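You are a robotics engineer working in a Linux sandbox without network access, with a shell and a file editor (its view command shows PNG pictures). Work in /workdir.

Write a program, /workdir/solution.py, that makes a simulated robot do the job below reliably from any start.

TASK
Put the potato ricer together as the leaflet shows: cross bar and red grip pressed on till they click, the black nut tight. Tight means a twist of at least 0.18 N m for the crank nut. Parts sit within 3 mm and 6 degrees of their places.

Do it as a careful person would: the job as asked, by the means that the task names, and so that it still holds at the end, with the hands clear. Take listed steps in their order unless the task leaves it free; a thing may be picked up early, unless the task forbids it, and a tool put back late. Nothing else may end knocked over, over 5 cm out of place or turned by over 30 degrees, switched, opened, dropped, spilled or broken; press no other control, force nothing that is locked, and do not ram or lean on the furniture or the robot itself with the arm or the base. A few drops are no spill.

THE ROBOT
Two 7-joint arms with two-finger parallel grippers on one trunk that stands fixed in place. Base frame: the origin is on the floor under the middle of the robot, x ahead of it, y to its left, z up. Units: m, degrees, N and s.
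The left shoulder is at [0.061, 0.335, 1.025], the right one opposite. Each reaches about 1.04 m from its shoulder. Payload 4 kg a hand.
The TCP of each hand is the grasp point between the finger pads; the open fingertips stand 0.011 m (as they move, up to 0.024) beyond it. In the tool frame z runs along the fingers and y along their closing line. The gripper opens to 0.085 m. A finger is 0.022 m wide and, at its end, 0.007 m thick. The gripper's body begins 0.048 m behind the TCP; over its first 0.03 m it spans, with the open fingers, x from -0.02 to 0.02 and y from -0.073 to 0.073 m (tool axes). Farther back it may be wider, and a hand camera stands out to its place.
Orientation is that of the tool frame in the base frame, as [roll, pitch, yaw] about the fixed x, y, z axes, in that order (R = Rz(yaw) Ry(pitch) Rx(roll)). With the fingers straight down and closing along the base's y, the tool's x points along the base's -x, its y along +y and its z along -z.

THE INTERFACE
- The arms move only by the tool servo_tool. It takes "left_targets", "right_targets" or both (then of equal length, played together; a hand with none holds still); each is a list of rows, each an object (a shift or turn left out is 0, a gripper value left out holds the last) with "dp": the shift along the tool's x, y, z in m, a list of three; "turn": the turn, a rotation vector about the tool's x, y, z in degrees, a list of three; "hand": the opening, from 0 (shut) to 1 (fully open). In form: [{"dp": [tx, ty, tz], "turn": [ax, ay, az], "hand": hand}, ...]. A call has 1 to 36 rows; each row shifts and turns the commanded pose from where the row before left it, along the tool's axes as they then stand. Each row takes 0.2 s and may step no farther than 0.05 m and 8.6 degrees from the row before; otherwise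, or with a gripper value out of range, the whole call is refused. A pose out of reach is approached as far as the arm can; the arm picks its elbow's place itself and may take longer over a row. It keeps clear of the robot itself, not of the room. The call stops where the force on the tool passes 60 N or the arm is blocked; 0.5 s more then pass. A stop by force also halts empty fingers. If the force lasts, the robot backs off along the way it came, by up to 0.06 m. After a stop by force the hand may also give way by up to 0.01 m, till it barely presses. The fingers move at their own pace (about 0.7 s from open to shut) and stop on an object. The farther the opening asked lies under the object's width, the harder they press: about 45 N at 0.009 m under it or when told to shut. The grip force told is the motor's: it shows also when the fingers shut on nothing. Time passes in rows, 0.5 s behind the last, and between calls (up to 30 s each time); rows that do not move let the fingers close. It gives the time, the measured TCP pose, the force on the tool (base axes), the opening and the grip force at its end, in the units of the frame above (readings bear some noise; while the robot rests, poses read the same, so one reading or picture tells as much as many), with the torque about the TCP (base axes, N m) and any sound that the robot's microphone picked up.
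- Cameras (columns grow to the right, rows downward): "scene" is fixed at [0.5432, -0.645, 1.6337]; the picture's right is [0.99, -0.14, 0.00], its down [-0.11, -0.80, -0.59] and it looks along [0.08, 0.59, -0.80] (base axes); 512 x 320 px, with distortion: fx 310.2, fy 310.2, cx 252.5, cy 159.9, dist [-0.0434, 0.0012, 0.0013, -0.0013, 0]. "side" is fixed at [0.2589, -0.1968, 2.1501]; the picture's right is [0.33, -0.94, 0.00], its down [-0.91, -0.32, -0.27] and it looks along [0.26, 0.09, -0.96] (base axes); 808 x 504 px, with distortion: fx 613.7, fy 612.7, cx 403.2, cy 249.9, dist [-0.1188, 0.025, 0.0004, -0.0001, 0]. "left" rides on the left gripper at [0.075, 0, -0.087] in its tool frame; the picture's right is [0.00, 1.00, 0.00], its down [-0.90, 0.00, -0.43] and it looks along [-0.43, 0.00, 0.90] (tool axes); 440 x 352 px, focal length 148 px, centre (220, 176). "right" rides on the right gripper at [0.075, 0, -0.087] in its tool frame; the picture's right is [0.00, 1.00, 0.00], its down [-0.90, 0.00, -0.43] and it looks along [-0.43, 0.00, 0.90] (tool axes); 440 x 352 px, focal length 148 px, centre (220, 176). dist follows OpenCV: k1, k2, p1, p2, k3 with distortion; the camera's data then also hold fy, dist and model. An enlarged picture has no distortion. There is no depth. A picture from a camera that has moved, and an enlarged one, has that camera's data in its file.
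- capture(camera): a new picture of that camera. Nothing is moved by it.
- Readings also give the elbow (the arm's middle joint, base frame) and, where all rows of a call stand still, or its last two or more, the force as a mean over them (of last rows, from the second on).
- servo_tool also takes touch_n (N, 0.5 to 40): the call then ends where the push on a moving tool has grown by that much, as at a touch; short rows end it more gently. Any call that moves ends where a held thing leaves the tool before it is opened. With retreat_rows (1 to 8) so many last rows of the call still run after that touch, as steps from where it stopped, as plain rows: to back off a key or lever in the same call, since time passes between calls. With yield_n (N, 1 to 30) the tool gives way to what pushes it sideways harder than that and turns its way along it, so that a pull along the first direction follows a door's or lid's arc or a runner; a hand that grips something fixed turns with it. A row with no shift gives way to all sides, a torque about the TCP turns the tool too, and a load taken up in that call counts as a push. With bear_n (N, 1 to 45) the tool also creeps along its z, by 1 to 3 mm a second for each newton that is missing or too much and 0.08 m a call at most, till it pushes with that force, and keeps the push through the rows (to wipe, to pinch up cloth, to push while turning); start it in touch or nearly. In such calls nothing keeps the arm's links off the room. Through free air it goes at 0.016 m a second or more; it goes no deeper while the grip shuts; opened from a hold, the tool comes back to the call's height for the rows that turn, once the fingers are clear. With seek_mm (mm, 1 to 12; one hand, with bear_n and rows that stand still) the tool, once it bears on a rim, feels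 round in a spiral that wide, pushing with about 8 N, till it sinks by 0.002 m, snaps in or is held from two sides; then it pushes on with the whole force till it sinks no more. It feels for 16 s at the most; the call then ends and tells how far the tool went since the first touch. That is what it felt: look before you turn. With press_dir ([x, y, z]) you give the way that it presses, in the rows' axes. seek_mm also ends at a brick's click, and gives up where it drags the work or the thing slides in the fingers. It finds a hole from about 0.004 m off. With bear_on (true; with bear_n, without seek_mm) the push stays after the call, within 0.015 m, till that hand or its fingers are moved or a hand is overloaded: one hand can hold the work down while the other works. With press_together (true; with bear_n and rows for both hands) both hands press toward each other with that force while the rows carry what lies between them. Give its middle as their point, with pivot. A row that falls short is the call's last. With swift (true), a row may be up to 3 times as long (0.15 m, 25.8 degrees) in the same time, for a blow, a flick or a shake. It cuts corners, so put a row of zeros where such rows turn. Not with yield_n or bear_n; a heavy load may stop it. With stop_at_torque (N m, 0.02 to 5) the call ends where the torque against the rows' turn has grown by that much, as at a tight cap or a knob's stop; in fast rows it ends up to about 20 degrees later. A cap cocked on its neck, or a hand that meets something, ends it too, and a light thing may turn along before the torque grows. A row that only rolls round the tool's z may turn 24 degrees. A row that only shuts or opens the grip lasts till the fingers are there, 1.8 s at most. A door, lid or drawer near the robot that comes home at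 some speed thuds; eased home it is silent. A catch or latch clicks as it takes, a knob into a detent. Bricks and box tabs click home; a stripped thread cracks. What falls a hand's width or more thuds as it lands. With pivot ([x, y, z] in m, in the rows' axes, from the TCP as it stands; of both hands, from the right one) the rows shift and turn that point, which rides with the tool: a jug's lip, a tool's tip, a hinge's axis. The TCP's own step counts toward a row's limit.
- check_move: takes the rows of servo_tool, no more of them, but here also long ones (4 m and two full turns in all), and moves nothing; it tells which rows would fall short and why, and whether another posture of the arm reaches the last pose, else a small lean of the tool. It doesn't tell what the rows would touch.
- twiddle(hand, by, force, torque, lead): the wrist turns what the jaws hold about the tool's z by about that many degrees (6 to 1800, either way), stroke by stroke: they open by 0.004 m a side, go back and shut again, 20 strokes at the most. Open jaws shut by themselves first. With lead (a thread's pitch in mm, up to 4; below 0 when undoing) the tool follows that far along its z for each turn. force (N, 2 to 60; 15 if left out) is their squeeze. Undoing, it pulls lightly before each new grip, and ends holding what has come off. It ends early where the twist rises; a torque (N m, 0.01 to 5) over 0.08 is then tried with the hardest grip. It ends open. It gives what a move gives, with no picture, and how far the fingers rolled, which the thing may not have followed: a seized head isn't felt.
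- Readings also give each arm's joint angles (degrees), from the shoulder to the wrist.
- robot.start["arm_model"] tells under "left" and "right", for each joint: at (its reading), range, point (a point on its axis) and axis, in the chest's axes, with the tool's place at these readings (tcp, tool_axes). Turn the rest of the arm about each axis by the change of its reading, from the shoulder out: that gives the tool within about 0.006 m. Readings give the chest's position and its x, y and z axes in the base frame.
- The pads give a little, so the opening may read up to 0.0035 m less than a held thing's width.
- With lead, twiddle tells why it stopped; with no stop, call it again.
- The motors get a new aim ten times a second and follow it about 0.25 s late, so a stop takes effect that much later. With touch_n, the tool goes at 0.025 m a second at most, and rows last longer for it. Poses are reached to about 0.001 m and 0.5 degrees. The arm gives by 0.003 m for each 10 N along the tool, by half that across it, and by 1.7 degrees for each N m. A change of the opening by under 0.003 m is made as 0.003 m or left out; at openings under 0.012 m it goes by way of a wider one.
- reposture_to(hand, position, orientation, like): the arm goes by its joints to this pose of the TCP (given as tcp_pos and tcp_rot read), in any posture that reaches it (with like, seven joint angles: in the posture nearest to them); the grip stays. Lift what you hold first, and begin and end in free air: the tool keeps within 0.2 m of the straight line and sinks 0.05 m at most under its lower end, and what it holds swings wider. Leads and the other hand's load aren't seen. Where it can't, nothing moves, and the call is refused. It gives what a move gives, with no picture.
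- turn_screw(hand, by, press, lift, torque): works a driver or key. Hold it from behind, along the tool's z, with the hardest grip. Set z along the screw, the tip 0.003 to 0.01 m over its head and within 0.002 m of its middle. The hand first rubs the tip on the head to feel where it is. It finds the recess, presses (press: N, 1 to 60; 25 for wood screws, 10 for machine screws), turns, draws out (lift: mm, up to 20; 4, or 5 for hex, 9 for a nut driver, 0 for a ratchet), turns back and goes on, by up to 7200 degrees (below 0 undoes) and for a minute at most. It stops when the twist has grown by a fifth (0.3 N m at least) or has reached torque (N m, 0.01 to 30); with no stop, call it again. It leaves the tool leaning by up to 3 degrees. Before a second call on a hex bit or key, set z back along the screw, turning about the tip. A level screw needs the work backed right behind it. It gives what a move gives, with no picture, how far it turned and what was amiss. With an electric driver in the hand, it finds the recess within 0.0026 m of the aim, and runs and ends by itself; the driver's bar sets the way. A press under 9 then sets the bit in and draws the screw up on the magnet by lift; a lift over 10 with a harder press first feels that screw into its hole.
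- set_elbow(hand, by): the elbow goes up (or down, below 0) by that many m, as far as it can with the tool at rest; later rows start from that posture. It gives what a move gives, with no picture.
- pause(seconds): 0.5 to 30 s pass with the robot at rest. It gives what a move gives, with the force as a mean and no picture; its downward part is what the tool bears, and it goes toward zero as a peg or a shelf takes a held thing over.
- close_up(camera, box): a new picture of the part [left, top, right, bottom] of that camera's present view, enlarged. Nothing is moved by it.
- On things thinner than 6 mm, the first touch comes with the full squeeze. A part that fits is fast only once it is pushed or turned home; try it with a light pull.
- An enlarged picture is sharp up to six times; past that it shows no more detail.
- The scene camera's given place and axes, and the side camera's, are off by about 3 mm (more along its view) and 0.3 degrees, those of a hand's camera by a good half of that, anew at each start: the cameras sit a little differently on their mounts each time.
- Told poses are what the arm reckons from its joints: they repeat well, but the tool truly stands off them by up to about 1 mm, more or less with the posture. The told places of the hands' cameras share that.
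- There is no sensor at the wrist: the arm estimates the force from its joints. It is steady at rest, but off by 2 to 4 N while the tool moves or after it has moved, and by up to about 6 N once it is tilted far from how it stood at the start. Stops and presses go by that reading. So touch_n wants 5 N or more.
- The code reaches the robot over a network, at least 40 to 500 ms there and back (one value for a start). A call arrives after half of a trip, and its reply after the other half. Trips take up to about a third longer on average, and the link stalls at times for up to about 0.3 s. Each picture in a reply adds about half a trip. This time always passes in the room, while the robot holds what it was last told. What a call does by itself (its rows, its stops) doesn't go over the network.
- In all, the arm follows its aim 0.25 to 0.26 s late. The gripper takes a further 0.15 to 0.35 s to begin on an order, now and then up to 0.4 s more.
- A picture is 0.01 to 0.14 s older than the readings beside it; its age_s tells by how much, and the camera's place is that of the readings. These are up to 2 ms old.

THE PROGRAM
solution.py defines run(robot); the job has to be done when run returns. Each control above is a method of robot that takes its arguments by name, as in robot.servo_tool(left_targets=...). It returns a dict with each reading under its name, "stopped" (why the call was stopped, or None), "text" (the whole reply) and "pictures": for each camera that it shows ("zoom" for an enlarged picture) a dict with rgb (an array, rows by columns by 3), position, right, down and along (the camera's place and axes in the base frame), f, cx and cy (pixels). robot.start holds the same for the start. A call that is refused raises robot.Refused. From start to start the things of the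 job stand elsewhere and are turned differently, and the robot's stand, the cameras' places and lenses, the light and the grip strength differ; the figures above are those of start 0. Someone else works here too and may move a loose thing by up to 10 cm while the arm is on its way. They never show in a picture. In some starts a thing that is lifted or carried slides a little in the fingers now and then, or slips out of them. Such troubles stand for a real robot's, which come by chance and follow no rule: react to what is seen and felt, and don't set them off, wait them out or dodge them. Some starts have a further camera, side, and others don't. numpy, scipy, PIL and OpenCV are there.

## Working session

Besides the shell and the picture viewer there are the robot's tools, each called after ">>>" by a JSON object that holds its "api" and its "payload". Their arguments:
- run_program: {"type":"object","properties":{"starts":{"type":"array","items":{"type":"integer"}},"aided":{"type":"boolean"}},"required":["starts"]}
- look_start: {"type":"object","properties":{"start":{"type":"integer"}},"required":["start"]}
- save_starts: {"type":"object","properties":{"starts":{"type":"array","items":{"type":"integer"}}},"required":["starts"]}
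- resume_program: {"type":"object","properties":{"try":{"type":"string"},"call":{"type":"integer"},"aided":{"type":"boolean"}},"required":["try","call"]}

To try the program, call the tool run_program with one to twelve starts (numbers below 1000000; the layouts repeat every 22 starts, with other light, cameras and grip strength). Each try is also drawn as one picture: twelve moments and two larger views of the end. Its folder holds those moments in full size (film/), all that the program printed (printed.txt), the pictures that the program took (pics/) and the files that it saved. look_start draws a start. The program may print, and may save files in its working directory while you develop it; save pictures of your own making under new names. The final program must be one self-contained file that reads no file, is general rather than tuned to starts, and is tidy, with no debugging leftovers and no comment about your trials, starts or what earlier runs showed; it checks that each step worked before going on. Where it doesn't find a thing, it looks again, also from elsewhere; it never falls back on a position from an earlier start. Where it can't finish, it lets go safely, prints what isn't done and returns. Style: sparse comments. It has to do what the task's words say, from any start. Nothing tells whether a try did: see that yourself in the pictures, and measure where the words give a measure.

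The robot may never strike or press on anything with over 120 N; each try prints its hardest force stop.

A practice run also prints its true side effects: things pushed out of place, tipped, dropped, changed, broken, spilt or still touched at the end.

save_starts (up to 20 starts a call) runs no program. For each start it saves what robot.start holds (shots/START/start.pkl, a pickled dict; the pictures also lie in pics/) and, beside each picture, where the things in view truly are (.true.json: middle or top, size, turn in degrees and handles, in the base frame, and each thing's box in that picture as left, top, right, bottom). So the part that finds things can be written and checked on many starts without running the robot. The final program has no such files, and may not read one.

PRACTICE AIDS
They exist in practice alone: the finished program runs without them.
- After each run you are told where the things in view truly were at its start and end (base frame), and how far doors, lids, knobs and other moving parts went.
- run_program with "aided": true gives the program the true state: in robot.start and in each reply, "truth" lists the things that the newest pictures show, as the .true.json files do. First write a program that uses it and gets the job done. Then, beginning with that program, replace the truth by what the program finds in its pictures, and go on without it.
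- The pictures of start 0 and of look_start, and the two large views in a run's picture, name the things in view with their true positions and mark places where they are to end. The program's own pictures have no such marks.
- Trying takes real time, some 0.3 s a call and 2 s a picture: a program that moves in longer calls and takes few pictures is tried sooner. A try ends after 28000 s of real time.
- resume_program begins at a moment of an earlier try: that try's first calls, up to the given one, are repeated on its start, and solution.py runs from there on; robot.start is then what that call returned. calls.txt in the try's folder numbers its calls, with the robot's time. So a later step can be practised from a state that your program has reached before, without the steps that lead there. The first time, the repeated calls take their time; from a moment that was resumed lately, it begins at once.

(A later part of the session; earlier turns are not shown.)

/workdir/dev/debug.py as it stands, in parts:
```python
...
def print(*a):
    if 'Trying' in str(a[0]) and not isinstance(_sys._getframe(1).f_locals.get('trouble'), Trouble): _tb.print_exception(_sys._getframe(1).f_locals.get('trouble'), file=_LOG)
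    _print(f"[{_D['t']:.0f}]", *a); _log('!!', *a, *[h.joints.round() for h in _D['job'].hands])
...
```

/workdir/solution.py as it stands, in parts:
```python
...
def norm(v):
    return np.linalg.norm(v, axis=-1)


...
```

>>> {"api": "run_program", "payload": {"starts": [116,117,118,119]}}

```text
start 116: the program ran to its end; ended at 658 s after 484 calls; force stops 0; side effects: none; picture: runs/074_start116/film.png
truly, at the start (base frame, m): ricer bowl middle [0.647, 0.047, 0.792], turned -85.0 degrees; sieve disc middle [0.554, -0.347, 0.751], turned -82.0 degrees; pressing paddle middle [0.641, -0.187, 0.794], turned -95.0 degrees; coil spring middle [0.794, -0.28, 0.76], turned -151.0 degrees; crank arm middle [0.7, 0.326, 0.754], turned 172.0 degrees; cross bar middle [0.58, 0.143, 0.752], turned -97.0 degrees; crank nut middle [0.501, -0.158, 0.749], turned -42.0 degrees; crank grip middle [0.821, 0.075, 0.753], turned -98.0 degrees
truly, at the end (base frame, m): ricer bowl middle [0.643, 0.045, 0.792], turned -86.0 degrees; sieve disc middle [0.656, -0.003, 0.781], turned -48.0 degrees; pressing paddle middle [0.656, -0.004, 0.827], turned 95.0 degrees; coil spring middle [0.656, -0.003, 0.822], turned 5.0 degrees; crank arm middle [0.659, -0.038, 0.872], turned -85.0 degrees; cross bar middle [0.656, -0.004, 0.845], turned -85.0 degrees; crank nut middle [0.656, -0.005, 0.88], turned -64.0 degrees; crank grip middle [0.662, -0.074, 0.883], turned 120.0 degrees
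The potato ricer is put together.

start 117: the program ran to its end; ended at 620 s after 437 calls; force stops 0; side effects: none; picture: runs/074_start117/film.png
truly, at the start (base frame, m): ricer bowl middle [0.618, 0.072, 0.792], turned -91.0 degrees; sieve disc middle [0.619, -0.456, 0.751], turned 154.0 degrees; pressing paddle middle [0.752, -0.241, 0.794], turned 75.0 degrees; coil spring middle [0.632, -0.183, 0.76], turned 121.0 degrees; crank arm middle [0.746, 0.302, 0.754], turned 69.0 degrees; cross bar middle [0.598, 0.271, 0.752], turned -98.0 degrees; crank nut middle [0.78, -0.055, 0.749], turned 131.0 degrees; crank grip middle [0.535, 0.296, 0.753], turned 128.0 degrees
truly, at the end (base frame, m): ricer bowl middle [0.617, 0.071, 0.792], turned -92.0 degrees; sieve disc middle [0.623, 0.022, 0.781], turned -160.0 degrees; pressing paddle middle [0.623, 0.021, 0.827], turned 89.0 degrees; coil spring middle [0.623, 0.022, 0.822], turned 76.0 degrees; crank arm middle [0.623, -0.013, 0.872], turned -91.0 degrees; cross bar middle [0.624, 0.021, 0.845], turned 89.0 degrees; crank nut middle [0.623, 0.02, 0.88], turned -104.0 degrees; crank grip middle [0.622, -0.05, 0.883], turned -165.0 degrees
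The potato ricer is put together.

start 118: the program ran to its end; ended at 710 s after 526 calls; force stops 0; side effects: none; picture: runs/074_start118/film.png
truly, at the start (base frame, m): ricer bowl middle [0.679, -0.089, 0.792], turned -9.0 degrees; sieve disc middle [0.754, -0.498, 0.751], turned 102.0 degrees; pressing paddle middle [0.753, -0.287, 0.794], turned 8.0 degrees; coil spring middle [0.644, -0.291, 0.76], turned 54.0 degrees; crank arm middle [0.748, 0.295, 0.754], turned 99.0 degrees; cross bar middle [0.616, 0.177, 0.752], turned -14.0 degrees; crank nut middle [0.672, -0.392, 0.749], turned -176.0 degrees; crank grip middle [0.839, 0.122, 0.753], turned 130.0 degrees
truly, at the end (base frame, m): ricer bowl middle [0.678, -0.089, 0.792], turned -9.0 degrees; sieve disc middle [0.727, -0.088, 0.781], turned 140.0 degrees; pressing paddle middle [0.728, -0.088, 0.827], turned 171.0 degrees; coil spring middle [0.728, -0.088, 0.822], turned -101.0 degrees; crank arm middle [0.762, -0.094, 0.872], turned -10.0 degrees; cross bar middle [0.729, -0.088, 0.845], turned -9.0 degrees; crank nut middle [0.729, -0.088, 0.88], turned -125.0 degrees; crank grip middle [0.798, -0.1, 0.883], turned -22.0 degrees
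Trying again: the sieve disc slipped out of the right hand.
The potato ricer is put together.

start 119: the program ran to its end; ended at 639 s after 483 calls; force stops 0; side effects: none; picture: runs/074_start119/film.png
truly, at the start (base frame, m): ricer bowl middle [0.65, 0.117, 0.792], turned -88.0 degrees; sieve disc middle [0.604, -0.127, 0.751], turned -86.0 degrees; pressing paddle middle [0.76, -0.16, 0.794], turned -56.0 degrees; coil spring middle [0.517, -0.009, 0.76], turned 29.0 degrees; crank arm middle [0.667, 0.353, 0.754], turned -15.0 degrees; cross bar middle [0.511, 0.199, 0.752], turned 89.0 degrees; crank nut middle [0.676, -0.297, 0.749], turned -72.0 degrees; crank grip middle [0.822, 0.243, 0.753], turned -12.0 degrees
truly, at the end (base frame, m): ricer bowl middle [0.646, 0.118, 0.792], turned -89.0 degrees; sieve disc middle [0.655, 0.069, 0.781], turned -46.0 degrees; pressing paddle middle [0.655, 0.068, 0.827], turned -88.0 degrees; coil spring middle [0.655, 0.069, 0.822], turned -39.0 degrees; crank arm middle [0.656, 0.034, 0.872], turned -88.0 degrees; cross bar middle [0.656, 0.068, 0.845], turned 92.0 degrees; crank nut middle [0.655, 0.067, 0.88], turned 83.0 degrees; crank grip middle [0.657, -0.002, 0.883], turned 135.0 degrees
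Trying again: the cross bar slipped out of the left hand.
Trying again: the crank arm slipped out of the left hand.
Trying again: the nut is not where it was.
The potato ricer is put together.
```

>>> {"api": "run_program", "payload": {"starts": [120,121,122,123]}}

```text
start 120: the program ran to its end; ended at 868 s after 527 calls; force stops 0; side effects: none; picture: runs/075_start120/film.png
truly, at the start (base frame, m): ricer bowl middle [0.661, 0.1, 0.792], turned -90.0 degrees; sieve disc middle [0.562, -0.162, 0.751], turned 66.0 degrees; pressing paddle middle [0.751, -0.143, 0.794], turned 104.0 degrees; coil spring middle [0.597, -0.268, 0.76], turned -28.0 degrees; crank arm middle [0.577, 0.284, 0.754], turned 172.0 degrees; cross bar middle [0.527, 0.138, 0.752], turned 88.0 degrees; crank nut middle [0.741, -0.353, 0.749], turned -136.0 degrees; crank grip middle [0.856, 0.214, 0.753], turned 115.0 degrees
truly, at the end (base frame, m): ricer bowl middle [0.66, 0.1, 0.792], turned -91.0 degrees; sieve disc middle [0.668, 0.051, 0.781], turned 89.0 degrees; pressing paddle middle [0.669, 0.05, 0.827], turned -93.0 degrees; coil spring middle [0.669, 0.05, 0.822], turned 109.0 degrees; crank arm middle [0.668, 0.016, 0.872], turned -93.0 degrees; cross bar middle [0.668, 0.05, 0.845], turned 88.0 degrees; crank nut middle [0.669, 0.049, 0.88], turned -176.0 degrees; crank grip middle [0.666, -0.021, 0.883], turned 138.0 degrees
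Trying again: the fingers missed the crank arm.
Trying again: the crank arm slipped out of the left hand.
Trying again: the crank arm slipped out of the left hand.
The potato ricer is put together.

start 121: the program ran to its end; ended at 646 s after 509 calls; force stops 0; side effects: none; picture: runs/075_start121/film.png
truly, at the start (base frame, m): ricer bowl middle [0.665, 0.005, 0.792], turned 0.0 degrees; sieve disc middle [0.669, -0.185, 0.751], turned -7.0 degrees; pressing paddle middle [0.828, -0.224, 0.794], turned -28.0 degrees; coil spring middle [0.735, -0.367, 0.76], turned -121.0 degrees; crank arm middle [0.759, 0.195, 0.754], turned 137.0 degrees; cross bar middle [0.624, 0.294, 0.752], turned -77.0 degrees; crank nut middle [0.59, -0.33, 0.749], turned -12.0 degrees; crank grip middle [0.777, 0.373, 0.753], turned -172.0 degrees
truly, at the end (base frame, m): ricer bowl middle [0.665, 0.006, 0.792], turned 0.0 degrees; sieve disc middle [0.714, 0.013, 0.781], turned -6.0 degrees; pressing paddle middle [0.715, 0.013, 0.827], turned -178.0 degrees; coil spring middle [0.715, 0.013, 0.822], turned 117.0 degrees; crank arm middle [0.749, 0.014, 0.872], turned 1.0 degrees; cross bar middle [0.715, 0.014, 0.845], turned 0.0 degrees; crank nut middle [0.716, 0.013, 0.88], turned 86.0 degrees; crank grip middle [0.785, 0.014, 0.883], turned -120.0 degrees
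The potato ricer is put together.

start 122: the program ran to its end; ended at 628 s after 448 calls; force stops 0; side effects: none; picture: runs/075_start122/film.png
truly, at the start (base frame, m): ricer bowl middle [0.648, 0.05, 0.792], turned -90.0 degrees; sieve disc middle [0.626, -0.217, 0.751], turned 86.0 degrees; pressing paddle middle [0.779, -0.28, 0.794], turned 102.0 degrees; coil spring middle [0.846, -0.397, 0.76], turned -133.0 degrees; crank arm middle [0.726, 0.275, 0.754], turned 11.0 degrees; cross bar middle [0.616, 0.33, 0.752], turned 107.0 degrees; crank nut middle [0.62, -0.382, 0.749], turned 132.0 degrees; crank grip middle [0.776, 0.396, 0.753], turned 153.0 degrees
truly, at the end (base frame, m): ricer bowl middle [0.648, 0.049, 0.792], turned -90.0 degrees; sieve disc middle [0.655, 0.0, 0.781], turned 101.0 degrees; pressing paddle middle [0.655, -0.001, 0.827], turned 91.0 degrees; coil spring middle [0.655, -0.001, 0.822], turned -162.0 degrees; crank arm middle [0.656, -0.035, 0.872], turned -90.0 degrees; cross bar middle [0.656, -0.001, 0.845], turned 89.0 degrees; crank nut middle [0.655, -0.002, 0.88], turned -68.0 degrees; crank grip middle [0.656, -0.072, 0.883], turned -104.0 degrees
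The potato ricer is put together.

start 123: the program ran to its end; ended at 703 s after 441 calls; force stops 0; side effects: none; picture: runs/075_start123/film.png
truly, at the start (base frame, m): ricer bowl middle [0.688, 0.155, 0.792], turned -84.0 degrees; sieve disc middle [0.675, -0.126, 0.751], turned -27.0 degrees; pressing paddle middle [0.768, -0.312, 0.794], turned -43.0 degrees; coil spring middle [0.548, -0.123, 0.76], turned 135.0 degrees; crank arm middle [0.531, 0.219, 0.754], turned 96.0 degrees; cross bar middle [0.626, 0.484, 0.752], turned 77.0 degrees; crank nut middle [0.539, -0.171, 0.749], turned -167.0 degrees; crank grip middle [0.809, 0.382, 0.753], turned 177.0 degrees
truly, at the end (base frame, m): ricer bowl middle [0.688, 0.155, 0.792], turned -84.0 degrees; sieve disc middle [0.702, 0.107, 0.781], turned -12.0 degrees; pressing paddle middle [0.701, 0.107, 0.827], turned 97.0 degrees; coil spring middle [0.702, 0.106, 0.822], turned -81.0 degrees; crank arm middle [0.705, 0.072, 0.872], turned -84.0 degrees; cross bar middle [0.701, 0.106, 0.845], turned -84.0 degrees; crank nut middle [0.701, 0.106, 0.88], turned -173.0 degrees; crank grip middle [0.709, 0.036, 0.883], turned -44.0 degrees
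The potato ricer is put together.
```

>>> {"api": "run_program", "payload": {"starts": [124,125,126,136]}}

```text
start 124: the program ran to its end; ended at 590 s after 433 calls; force stops 0; side effects: none; picture: runs/076_start124/film.png
truly, at the start (base frame, m): ricer bowl middle [0.672, 0.12, 0.792], turned -88.0 degrees; sieve disc middle [0.565, -0.146, 0.751], turned 108.0 degrees; pressing paddle middle [0.726, -0.25, 0.794], turned -110.0 degrees; coil spring middle [0.595, -0.358, 0.76], turned 138.0 degrees; crank arm middle [0.846, 0.379, 0.754], turned 8.0 degrees; cross bar middle [0.565, 0.396, 0.752], turned 114.0 degrees; crank nut middle [0.616, -0.276, 0.749], turned -35.0 degrees; crank grip middle [0.673, 0.455, 0.753], turned 30.0 degrees
truly, at the end (base frame, m): ricer bowl middle [0.67, 0.119, 0.792], turned -90.0 degrees; sieve disc middle [0.678, 0.071, 0.781], turned 139.0 degrees; pressing paddle middle [0.678, 0.07, 0.827], turned -90.0 degrees; coil spring middle [0.678, 0.07, 0.822], turned 108.0 degrees; crank arm middle [0.679, 0.036, 0.872], turned -90.0 degrees; cross bar middle [0.678, 0.069, 0.845], turned 90.0 degrees; crank nut middle [0.678, 0.069, 0.88], turned 128.0 degrees; crank grip middle [0.679, -0.001, 0.883], turned 133.0 degrees
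Trying again: the nut is not where it was.
The potato ricer is put together.

start 125: the program ran to its end; ended at 645 s after 441 calls; force stops 0; side effects: none; picture: runs/076_start125/film.png
truly, at the start (base frame, m): ricer bowl middle [0.711, -0.01, 0.792], turned 180.0 degrees; sieve disc middle [0.579, -0.216, 0.751], turned -59.0 degrees; pressing paddle middle [0.737, -0.179, 0.794], turned 0.0 degrees; coil spring middle [0.667, -0.356, 0.76], turned 5.0 degrees; crank arm middle [0.714, 0.279, 0.754], turned -29.0 degrees; cross bar middle [0.67, 0.141, 0.752], turned 173.0 degrees; crank nut middle [0.566, -0.33, 0.749], turned 164.0 degrees; crank grip middle [0.66, 0.39, 0.753], turned -137.0 degrees
truly, at the end (base frame, m): ricer bowl middle [0.71, -0.01, 0.792], turned -180.0 degrees; sieve disc middle [0.661, -0.019, 0.781], turned -42.0 degrees; pressing paddle middle [0.661, -0.019, 0.827], turned -179.0 degrees; coil spring middle [0.661, -0.019, 0.822], turned -115.0 degrees; crank arm middle [0.626, -0.018, 0.872], turned 179.0 degrees; cross bar middle [0.66, -0.018, 0.845], turned -180.0 degrees; crank nut middle [0.66, -0.019, 0.88], turned -124.0 degrees; crank grip middle [0.59, -0.018, 0.883], turned -134.0 degrees
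The potato ricer is put together.

start 126: the program ran to its end; ended at 641 s after 452 calls; force stops 0; side effects: none; picture: runs/076_start126/film.png
truly, at the start (base frame, m): ricer bowl middle [0.625, -0.005, 0.792], turned -95.0 degrees; sieve disc middle [0.602, -0.375, 0.751], turned 1.0 degrees; pressing paddle middle [0.772, -0.337, 0.794], turned -46.0 degrees; coil spring middle [0.581, -0.195, 0.76], turned 61.0 degrees; crank arm middle [0.72, 0.395, 0.754], turned 71.0 degrees; cross bar middle [0.624, 0.098, 0.752], turned -80.0 degrees; crank nut middle [0.776, -0.012, 0.749], turned -127.0 degrees; crank grip middle [0.721, 0.216, 0.753], turned 18.0 degrees
truly, at the end (base frame, m): ricer bowl middle [0.619, -0.007, 0.792], turned -97.0 degrees; sieve disc middle [0.622, -0.056, 0.781], turned 35.0 degrees; pressing paddle middle [0.621, -0.057, 0.827], turned -96.0 degrees; coil spring middle [0.621, -0.058, 0.822], turned -16.0 degrees; crank arm middle [0.617, -0.092, 0.872], turned -97.0 degrees; cross bar middle [0.622, -0.057, 0.845], turned 83.0 degrees; crank nut middle [0.621, -0.058, 0.88], turned 53.0 degrees; crank grip middle [0.613, -0.128, 0.883], turned 169.0 degrees
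The potato ricer is put together.

start 136: the program ran to its end; ended at 637 s after 462 calls; force stops 0; side effects: none; picture: runs/076_start136/film.png
truly, at the start (base frame, m): ricer bowl middle [0.661, 0.05, 0.792], turned -90.0 degrees; sieve disc middle [0.609, -0.247, 0.751], turned -95.0 degrees; pressing paddle middle [0.778, -0.377, 0.794], turned -75.0 degrees; coil spring middle [0.626, -0.343, 0.76], turned 74.0 degrees; crank arm middle [0.748, 0.346, 0.754], turned -145.0 degrees; cross bar middle [0.52, 0.219, 0.752], turned 82.0 degrees; crank nut middle [0.717, -0.162, 0.749], turned 158.0 degrees; crank grip middle [0.83, -0.005, 0.753], turned -102.0 degrees
truly, at the end (base frame, m): ricer bowl middle [0.655, 0.05, 0.792], turned -91.0 degrees; sieve disc middle [0.663, 0.001, 0.781], turned -75.0 degrees; pressing paddle middle [0.663, 0.0, 0.827], turned 88.0 degrees; coil spring middle [0.663, 0.0, 0.822], turned -140.0 degrees; crank arm middle [0.662, -0.034, 0.872], turned -91.0 degrees; cross bar middle [0.663, 0.0, 0.845], turned 89.0 degrees; crank nut middle [0.663, -0.001, 0.88], turned 102.0 degrees; crank grip middle [0.661, -0.07, 0.883], turned -104.0 degrees
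The potato ricer is put together.
```

```bash
cd /workdir/dev; cat > e21.py <<'E'
import numpy as np
# bowl, disc, paddle, spring, crank, bar, nut, grip: x y z yaw, as told after each run
D={116:"643 45 792 -86;656 -3 781 -48;656 -4 827 95;656 -3 822 5;659 -38 872 -85;656 -4 845 -85;656 -5 880 -64;662 -74 883 120",
117:"617 71 792 -92;623 22 781 -160;623 21 827 89;623 22 822 76;623 -13 872 -91;624 21 845 89;623 20 880 -104;622 -50 883 -165",
118:"678 -89 792 -9;727 -88 781 140;728 -88 827 171;728 -88 822 -101;762 -94 872 -10;729 -88 845 -9;729 -88 880 -125;798 -100 883 -22",
119:"646 118 792 -89;655 69 781 -46;655 68 827 -88;655 69 822 -39;656 34 872 -88;656 68 845 92;655 67 880 83;657 -2 883 135",
120:"660 100 792 -91;668 51 781 89;669 50 827 -93;669 50 822 109;668 16 872 -93;668 50 845 88;669 49 880 -176;666 -21 883 138",
121:"665 6 792 0;714 13 781 -6;715 13 827 -178;715 13 822 117;749 14 872 1;715 14 845 0;716 13 880 86;785 14 883 -120",
122:"648 49 792 -90;655 0 781 101;655 -1 827 91;655 -1 822 -162;656 -35 872 -90;656 -1 845 89;655 -2 880 -68;656 -72 883 -104",
123:"688 155 792 -84;702 107 781 -12;701 107 827 97;702 106 822 -81;705 72 872 -84;701 106 845 -84;701 106 880 -173;709 36 883 -44",
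124:"670 119 792 -90;678 71 781 139;678 70 827 -90;678 70 822 108;679 36 872 -90;678 69 845 90;678 69 880 128;679 -1 883 133",
125:"710 -10 792 -180;661 -19 781 -42;661 -19 827 -179;661 -19 822 -115;626 -18 872 179;660 -18 845 -180;660 -19 880 -124;590 -18 883 -134",
126:"619 -7 792 -97;622 -56 781 35;621 -57 827 -96;621 -58 822 -16;617 -92 872 -97;622 -57 845 83;621 -58 880 53;613 -128 883 169",
136:"655 50 792 -91;663 1 781 -75;663 0 827 88;663 0 822 -140;662 -34 872 -91;663 0 845 89;663 -1 880 102;661 -70 883 -104"}
u=lambda a:np.array([np.cos(np.radians(a)),np.sin(np.radians(a))]); w=lambda a,p=360:(a+p/2)%p-p/2
for s,t in D.items():
    b,d,p,sp,c,bar,n,g=[np.array(x.split(),float) for x in t.split(';')]
    ax=b[:2]+49.7*u(b[3])+8.3*u(b[3]+90); hub=c[:2]-34.5*u(c[3])
    off=[np.linalg.norm(q-ax) for q in (d[:2],p[:2],sp[:2],bar[:2],hub,n[:2])]+[np.linalg.norm(g[:2]-hub-72*u(c[3]))]
    print(s,'off mm',np.round(off,1),'yaw bar/crank/paddle',w(bar[3]-b[3],180),w(c[3]-b[3]),w(p[3]-c[3],180))
E
python e21.py; python - <<'E'
import cv2,glob,numpy as np
ims=[]
for f in sorted(glob.glob('/workdir/runs/07[456]_start*/film')):
    g=sorted(glob.glob(f+'/*')); 
    if not ims: print([x.split('/')[-1] for x in g])
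    im=cv2.imread(f+'.png')[600:1000,710:1210]; im=cv2.resize(im,(400,320)); cv2.putText(im,f.split('start')[1][:3],(5,310),0,.8,(0,0,255),2); ims.append(im)
cv2.imwrite('/workdir/dev/m.png',np.vstack([np.hstack(ims[i:i+4]) for i in range(0,12,4)]))
E
cd /workdir; md5sum solution.py dev/final_v3.py runs/076_start136/solution.py
```

```text
116 off mm [1.6 1.3 1.6 1.3 1.3 1.6 1.4] yaw bar/crank/paddle 1.0 1.0 0.0
117 off mm [1.1 0.6 1.1 0.4 0.5 1.2 0.6] yaw bar/crank/paddle 1.0 1.0 0.0
118 off mm [1.5 0.7 0.7 0.8 0.7 0.8 1.1] yaw bar/crank/paddle 0.0 -1.0 1.0
119 off mm [0.6 0.5 0.6 0.9 0.4 1.5 1.5] yaw bar/crank/paddle 1.0 1.0 0.0
120 off mm [1.  1.6 1.6 0.6 2.4 2.  0.5] yaw bar/crank/paddle -1.0 -2.0 0.0
121 off mm [1.5 1.3 1.3 0.4 0.9 1.8 1.6] yaw bar/crank/paddle 0.0 1.0 1.0
122 off mm [1.5 1.3 1.3 0.4 0.4 1.8 0.5] yaw bar/crank/paddle -1.0 0.0 1.0
123 off mm [0.8 0.7 0.7 0.6 0.1 0.6 1.3] yaw bar/crank/paddle 0.0 0.0 1.0
124 off mm [1.7 0.8 0.8 0.4 1.4 0.4 0.5] yaw bar/crank/paddle 0.0 0.0 0.0
125 off mm [1.  1.  1.  0.4 0.4 0.8 1.6] yaw bar/crank/paddle 0.0 -1.0 2.0
126 off mm [1.6 0.4 0.7 0.9 0.4 0.7 1.3] yaw bar/crank/paddle 0.0 0.0 1.0
136 off mm [1.  0.6 0.6 0.6 0.4 1.3 1.5] yaw bar/crank/paddle 0.0 0.0 -1.0
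['00_0s.png', '01_28s.png', '02_67s.png', '03_101s.png', '04_134s.png', '05_168s.png', '06_211s.png', '07_263s.png', '08_330s.png', '09_444s.png', '10_555s.png', '11_658s.png']
ddc6c9ef8452d5e97e35ca589a8ff74d  solution.py
ddc6c9ef8452d5e97e35ca589a8ff74d  dev/final_v3.py
ddc6c9ef8452d5e97e35ca589a8ff74d  runs/076_start136/solution.py
```

View /workdir/dev/m.png

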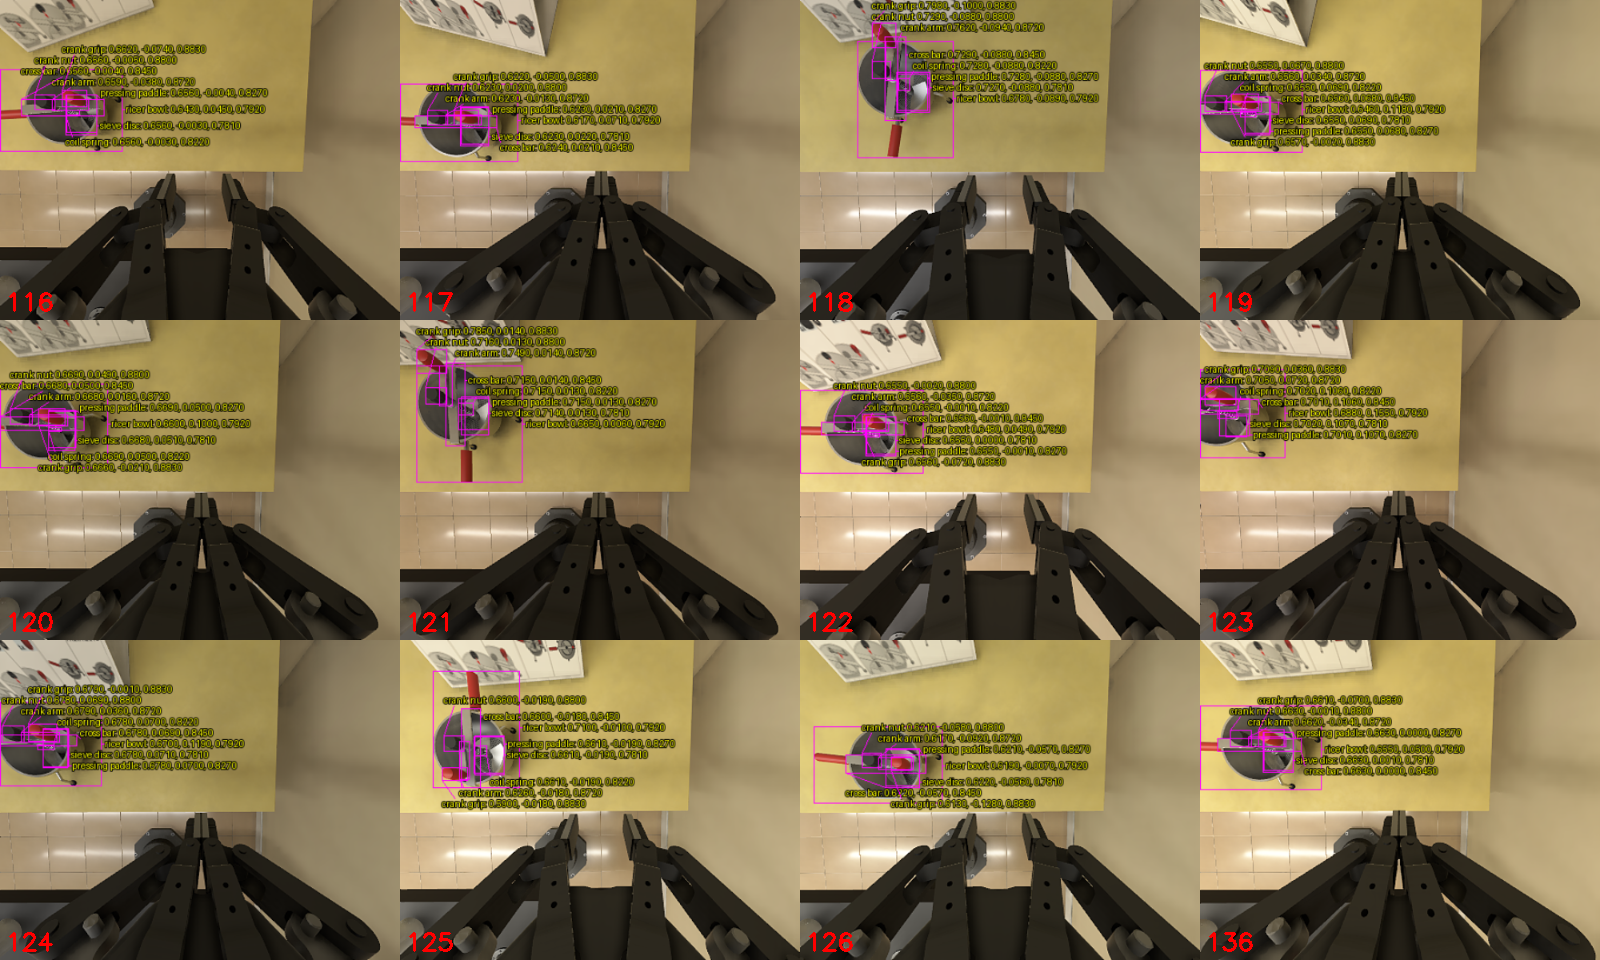

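View /workdir/runs/076_start136/film.png

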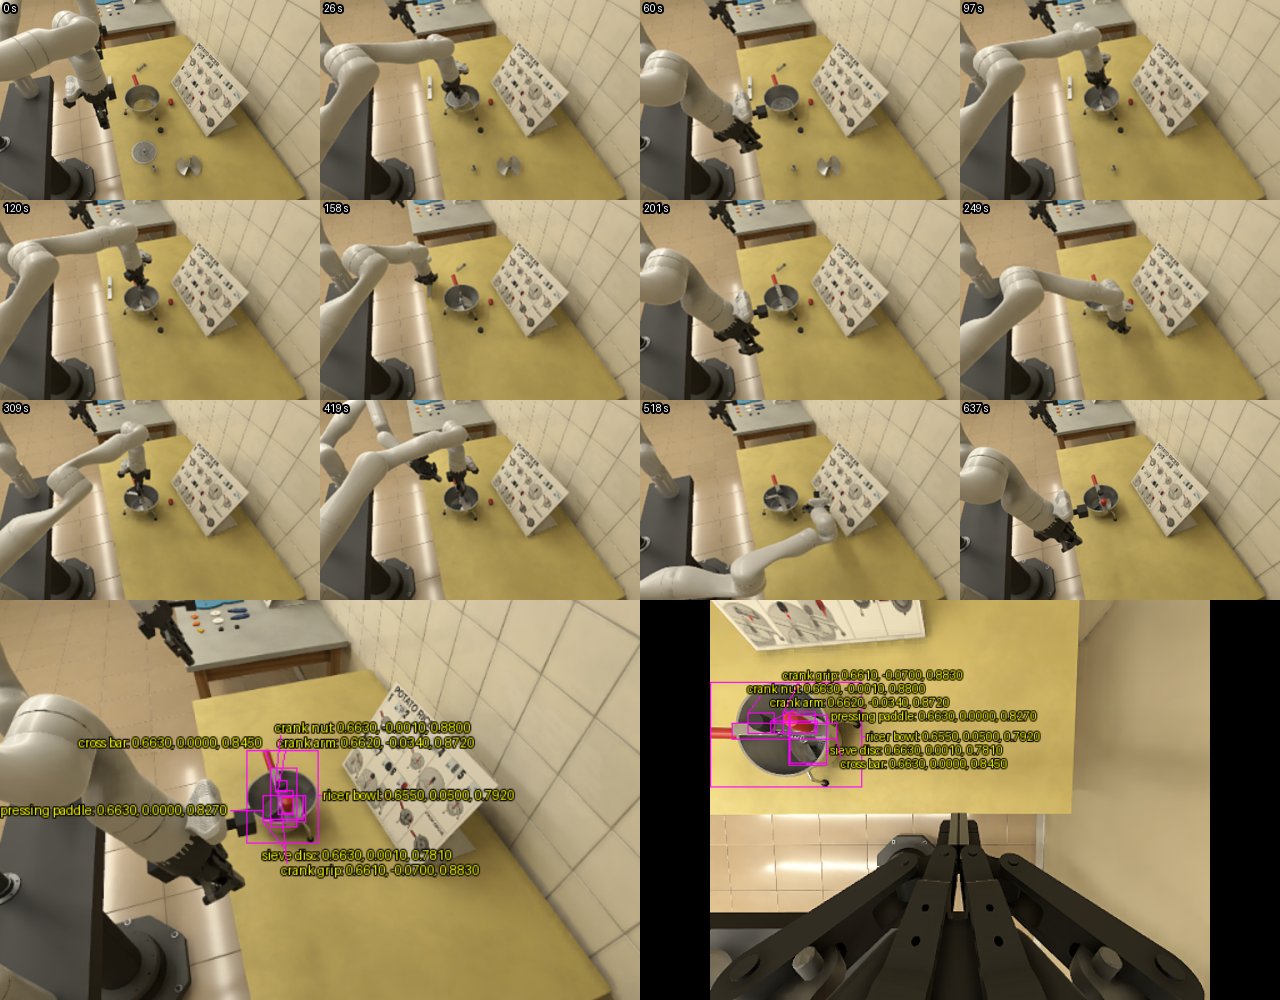

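```bash
cd /workdir; for d in $(ls -d runs/00[1-4]_*); do echo "$d lines=$(wc -l < $d/solution.py) truth=$(grep -c truth $d/solution.py) calls=$(wc -l < $d/calls.txt)"; done
```

```text
runs/003_start0 lines=9 truth=0 calls=8
runs/004_start13 lines=72 truth=1 calls=27
```

```bash
cd /workdir; cat runs/003_start0/solution.py | cut -c1-160; cat runs/003_start0/calls.txt; md5sum solution.py
```

```text
def run(robot):
    r = robot.close_up(camera="side", box=[360, 10, 570, 160])
    print(r["text"])
    print({k:v for k,v in r["pictures"]["zoom"].items() if k!='rgb'}, r["pictures"]["zoom"]["rgb"].shape)
    for b in ([365,15,470,90],[460,25,565,100],[365,75,470,150],[450,85,555,160]):
        robot.close_up(camera="side", box=b)
    robot.close_up(camera="side", box=[310, 150, 470, 270])
    robot.close_up(camera="scene", box=[215, 95, 335, 215])
    robot.close_up(camera="scene", box=[225, 205, 335, 290])
1 0.1 s close_up
2 0.3 s close_up
3 0.5 s close_up
4 0.7 s close_up
5 0.8 s close_up
6 1.0 s close_up
7 1.2 s close_up
8 1.4 s close_up
ddc6c9ef8452d5e97e35ca589a8ff74d  solution.py
```

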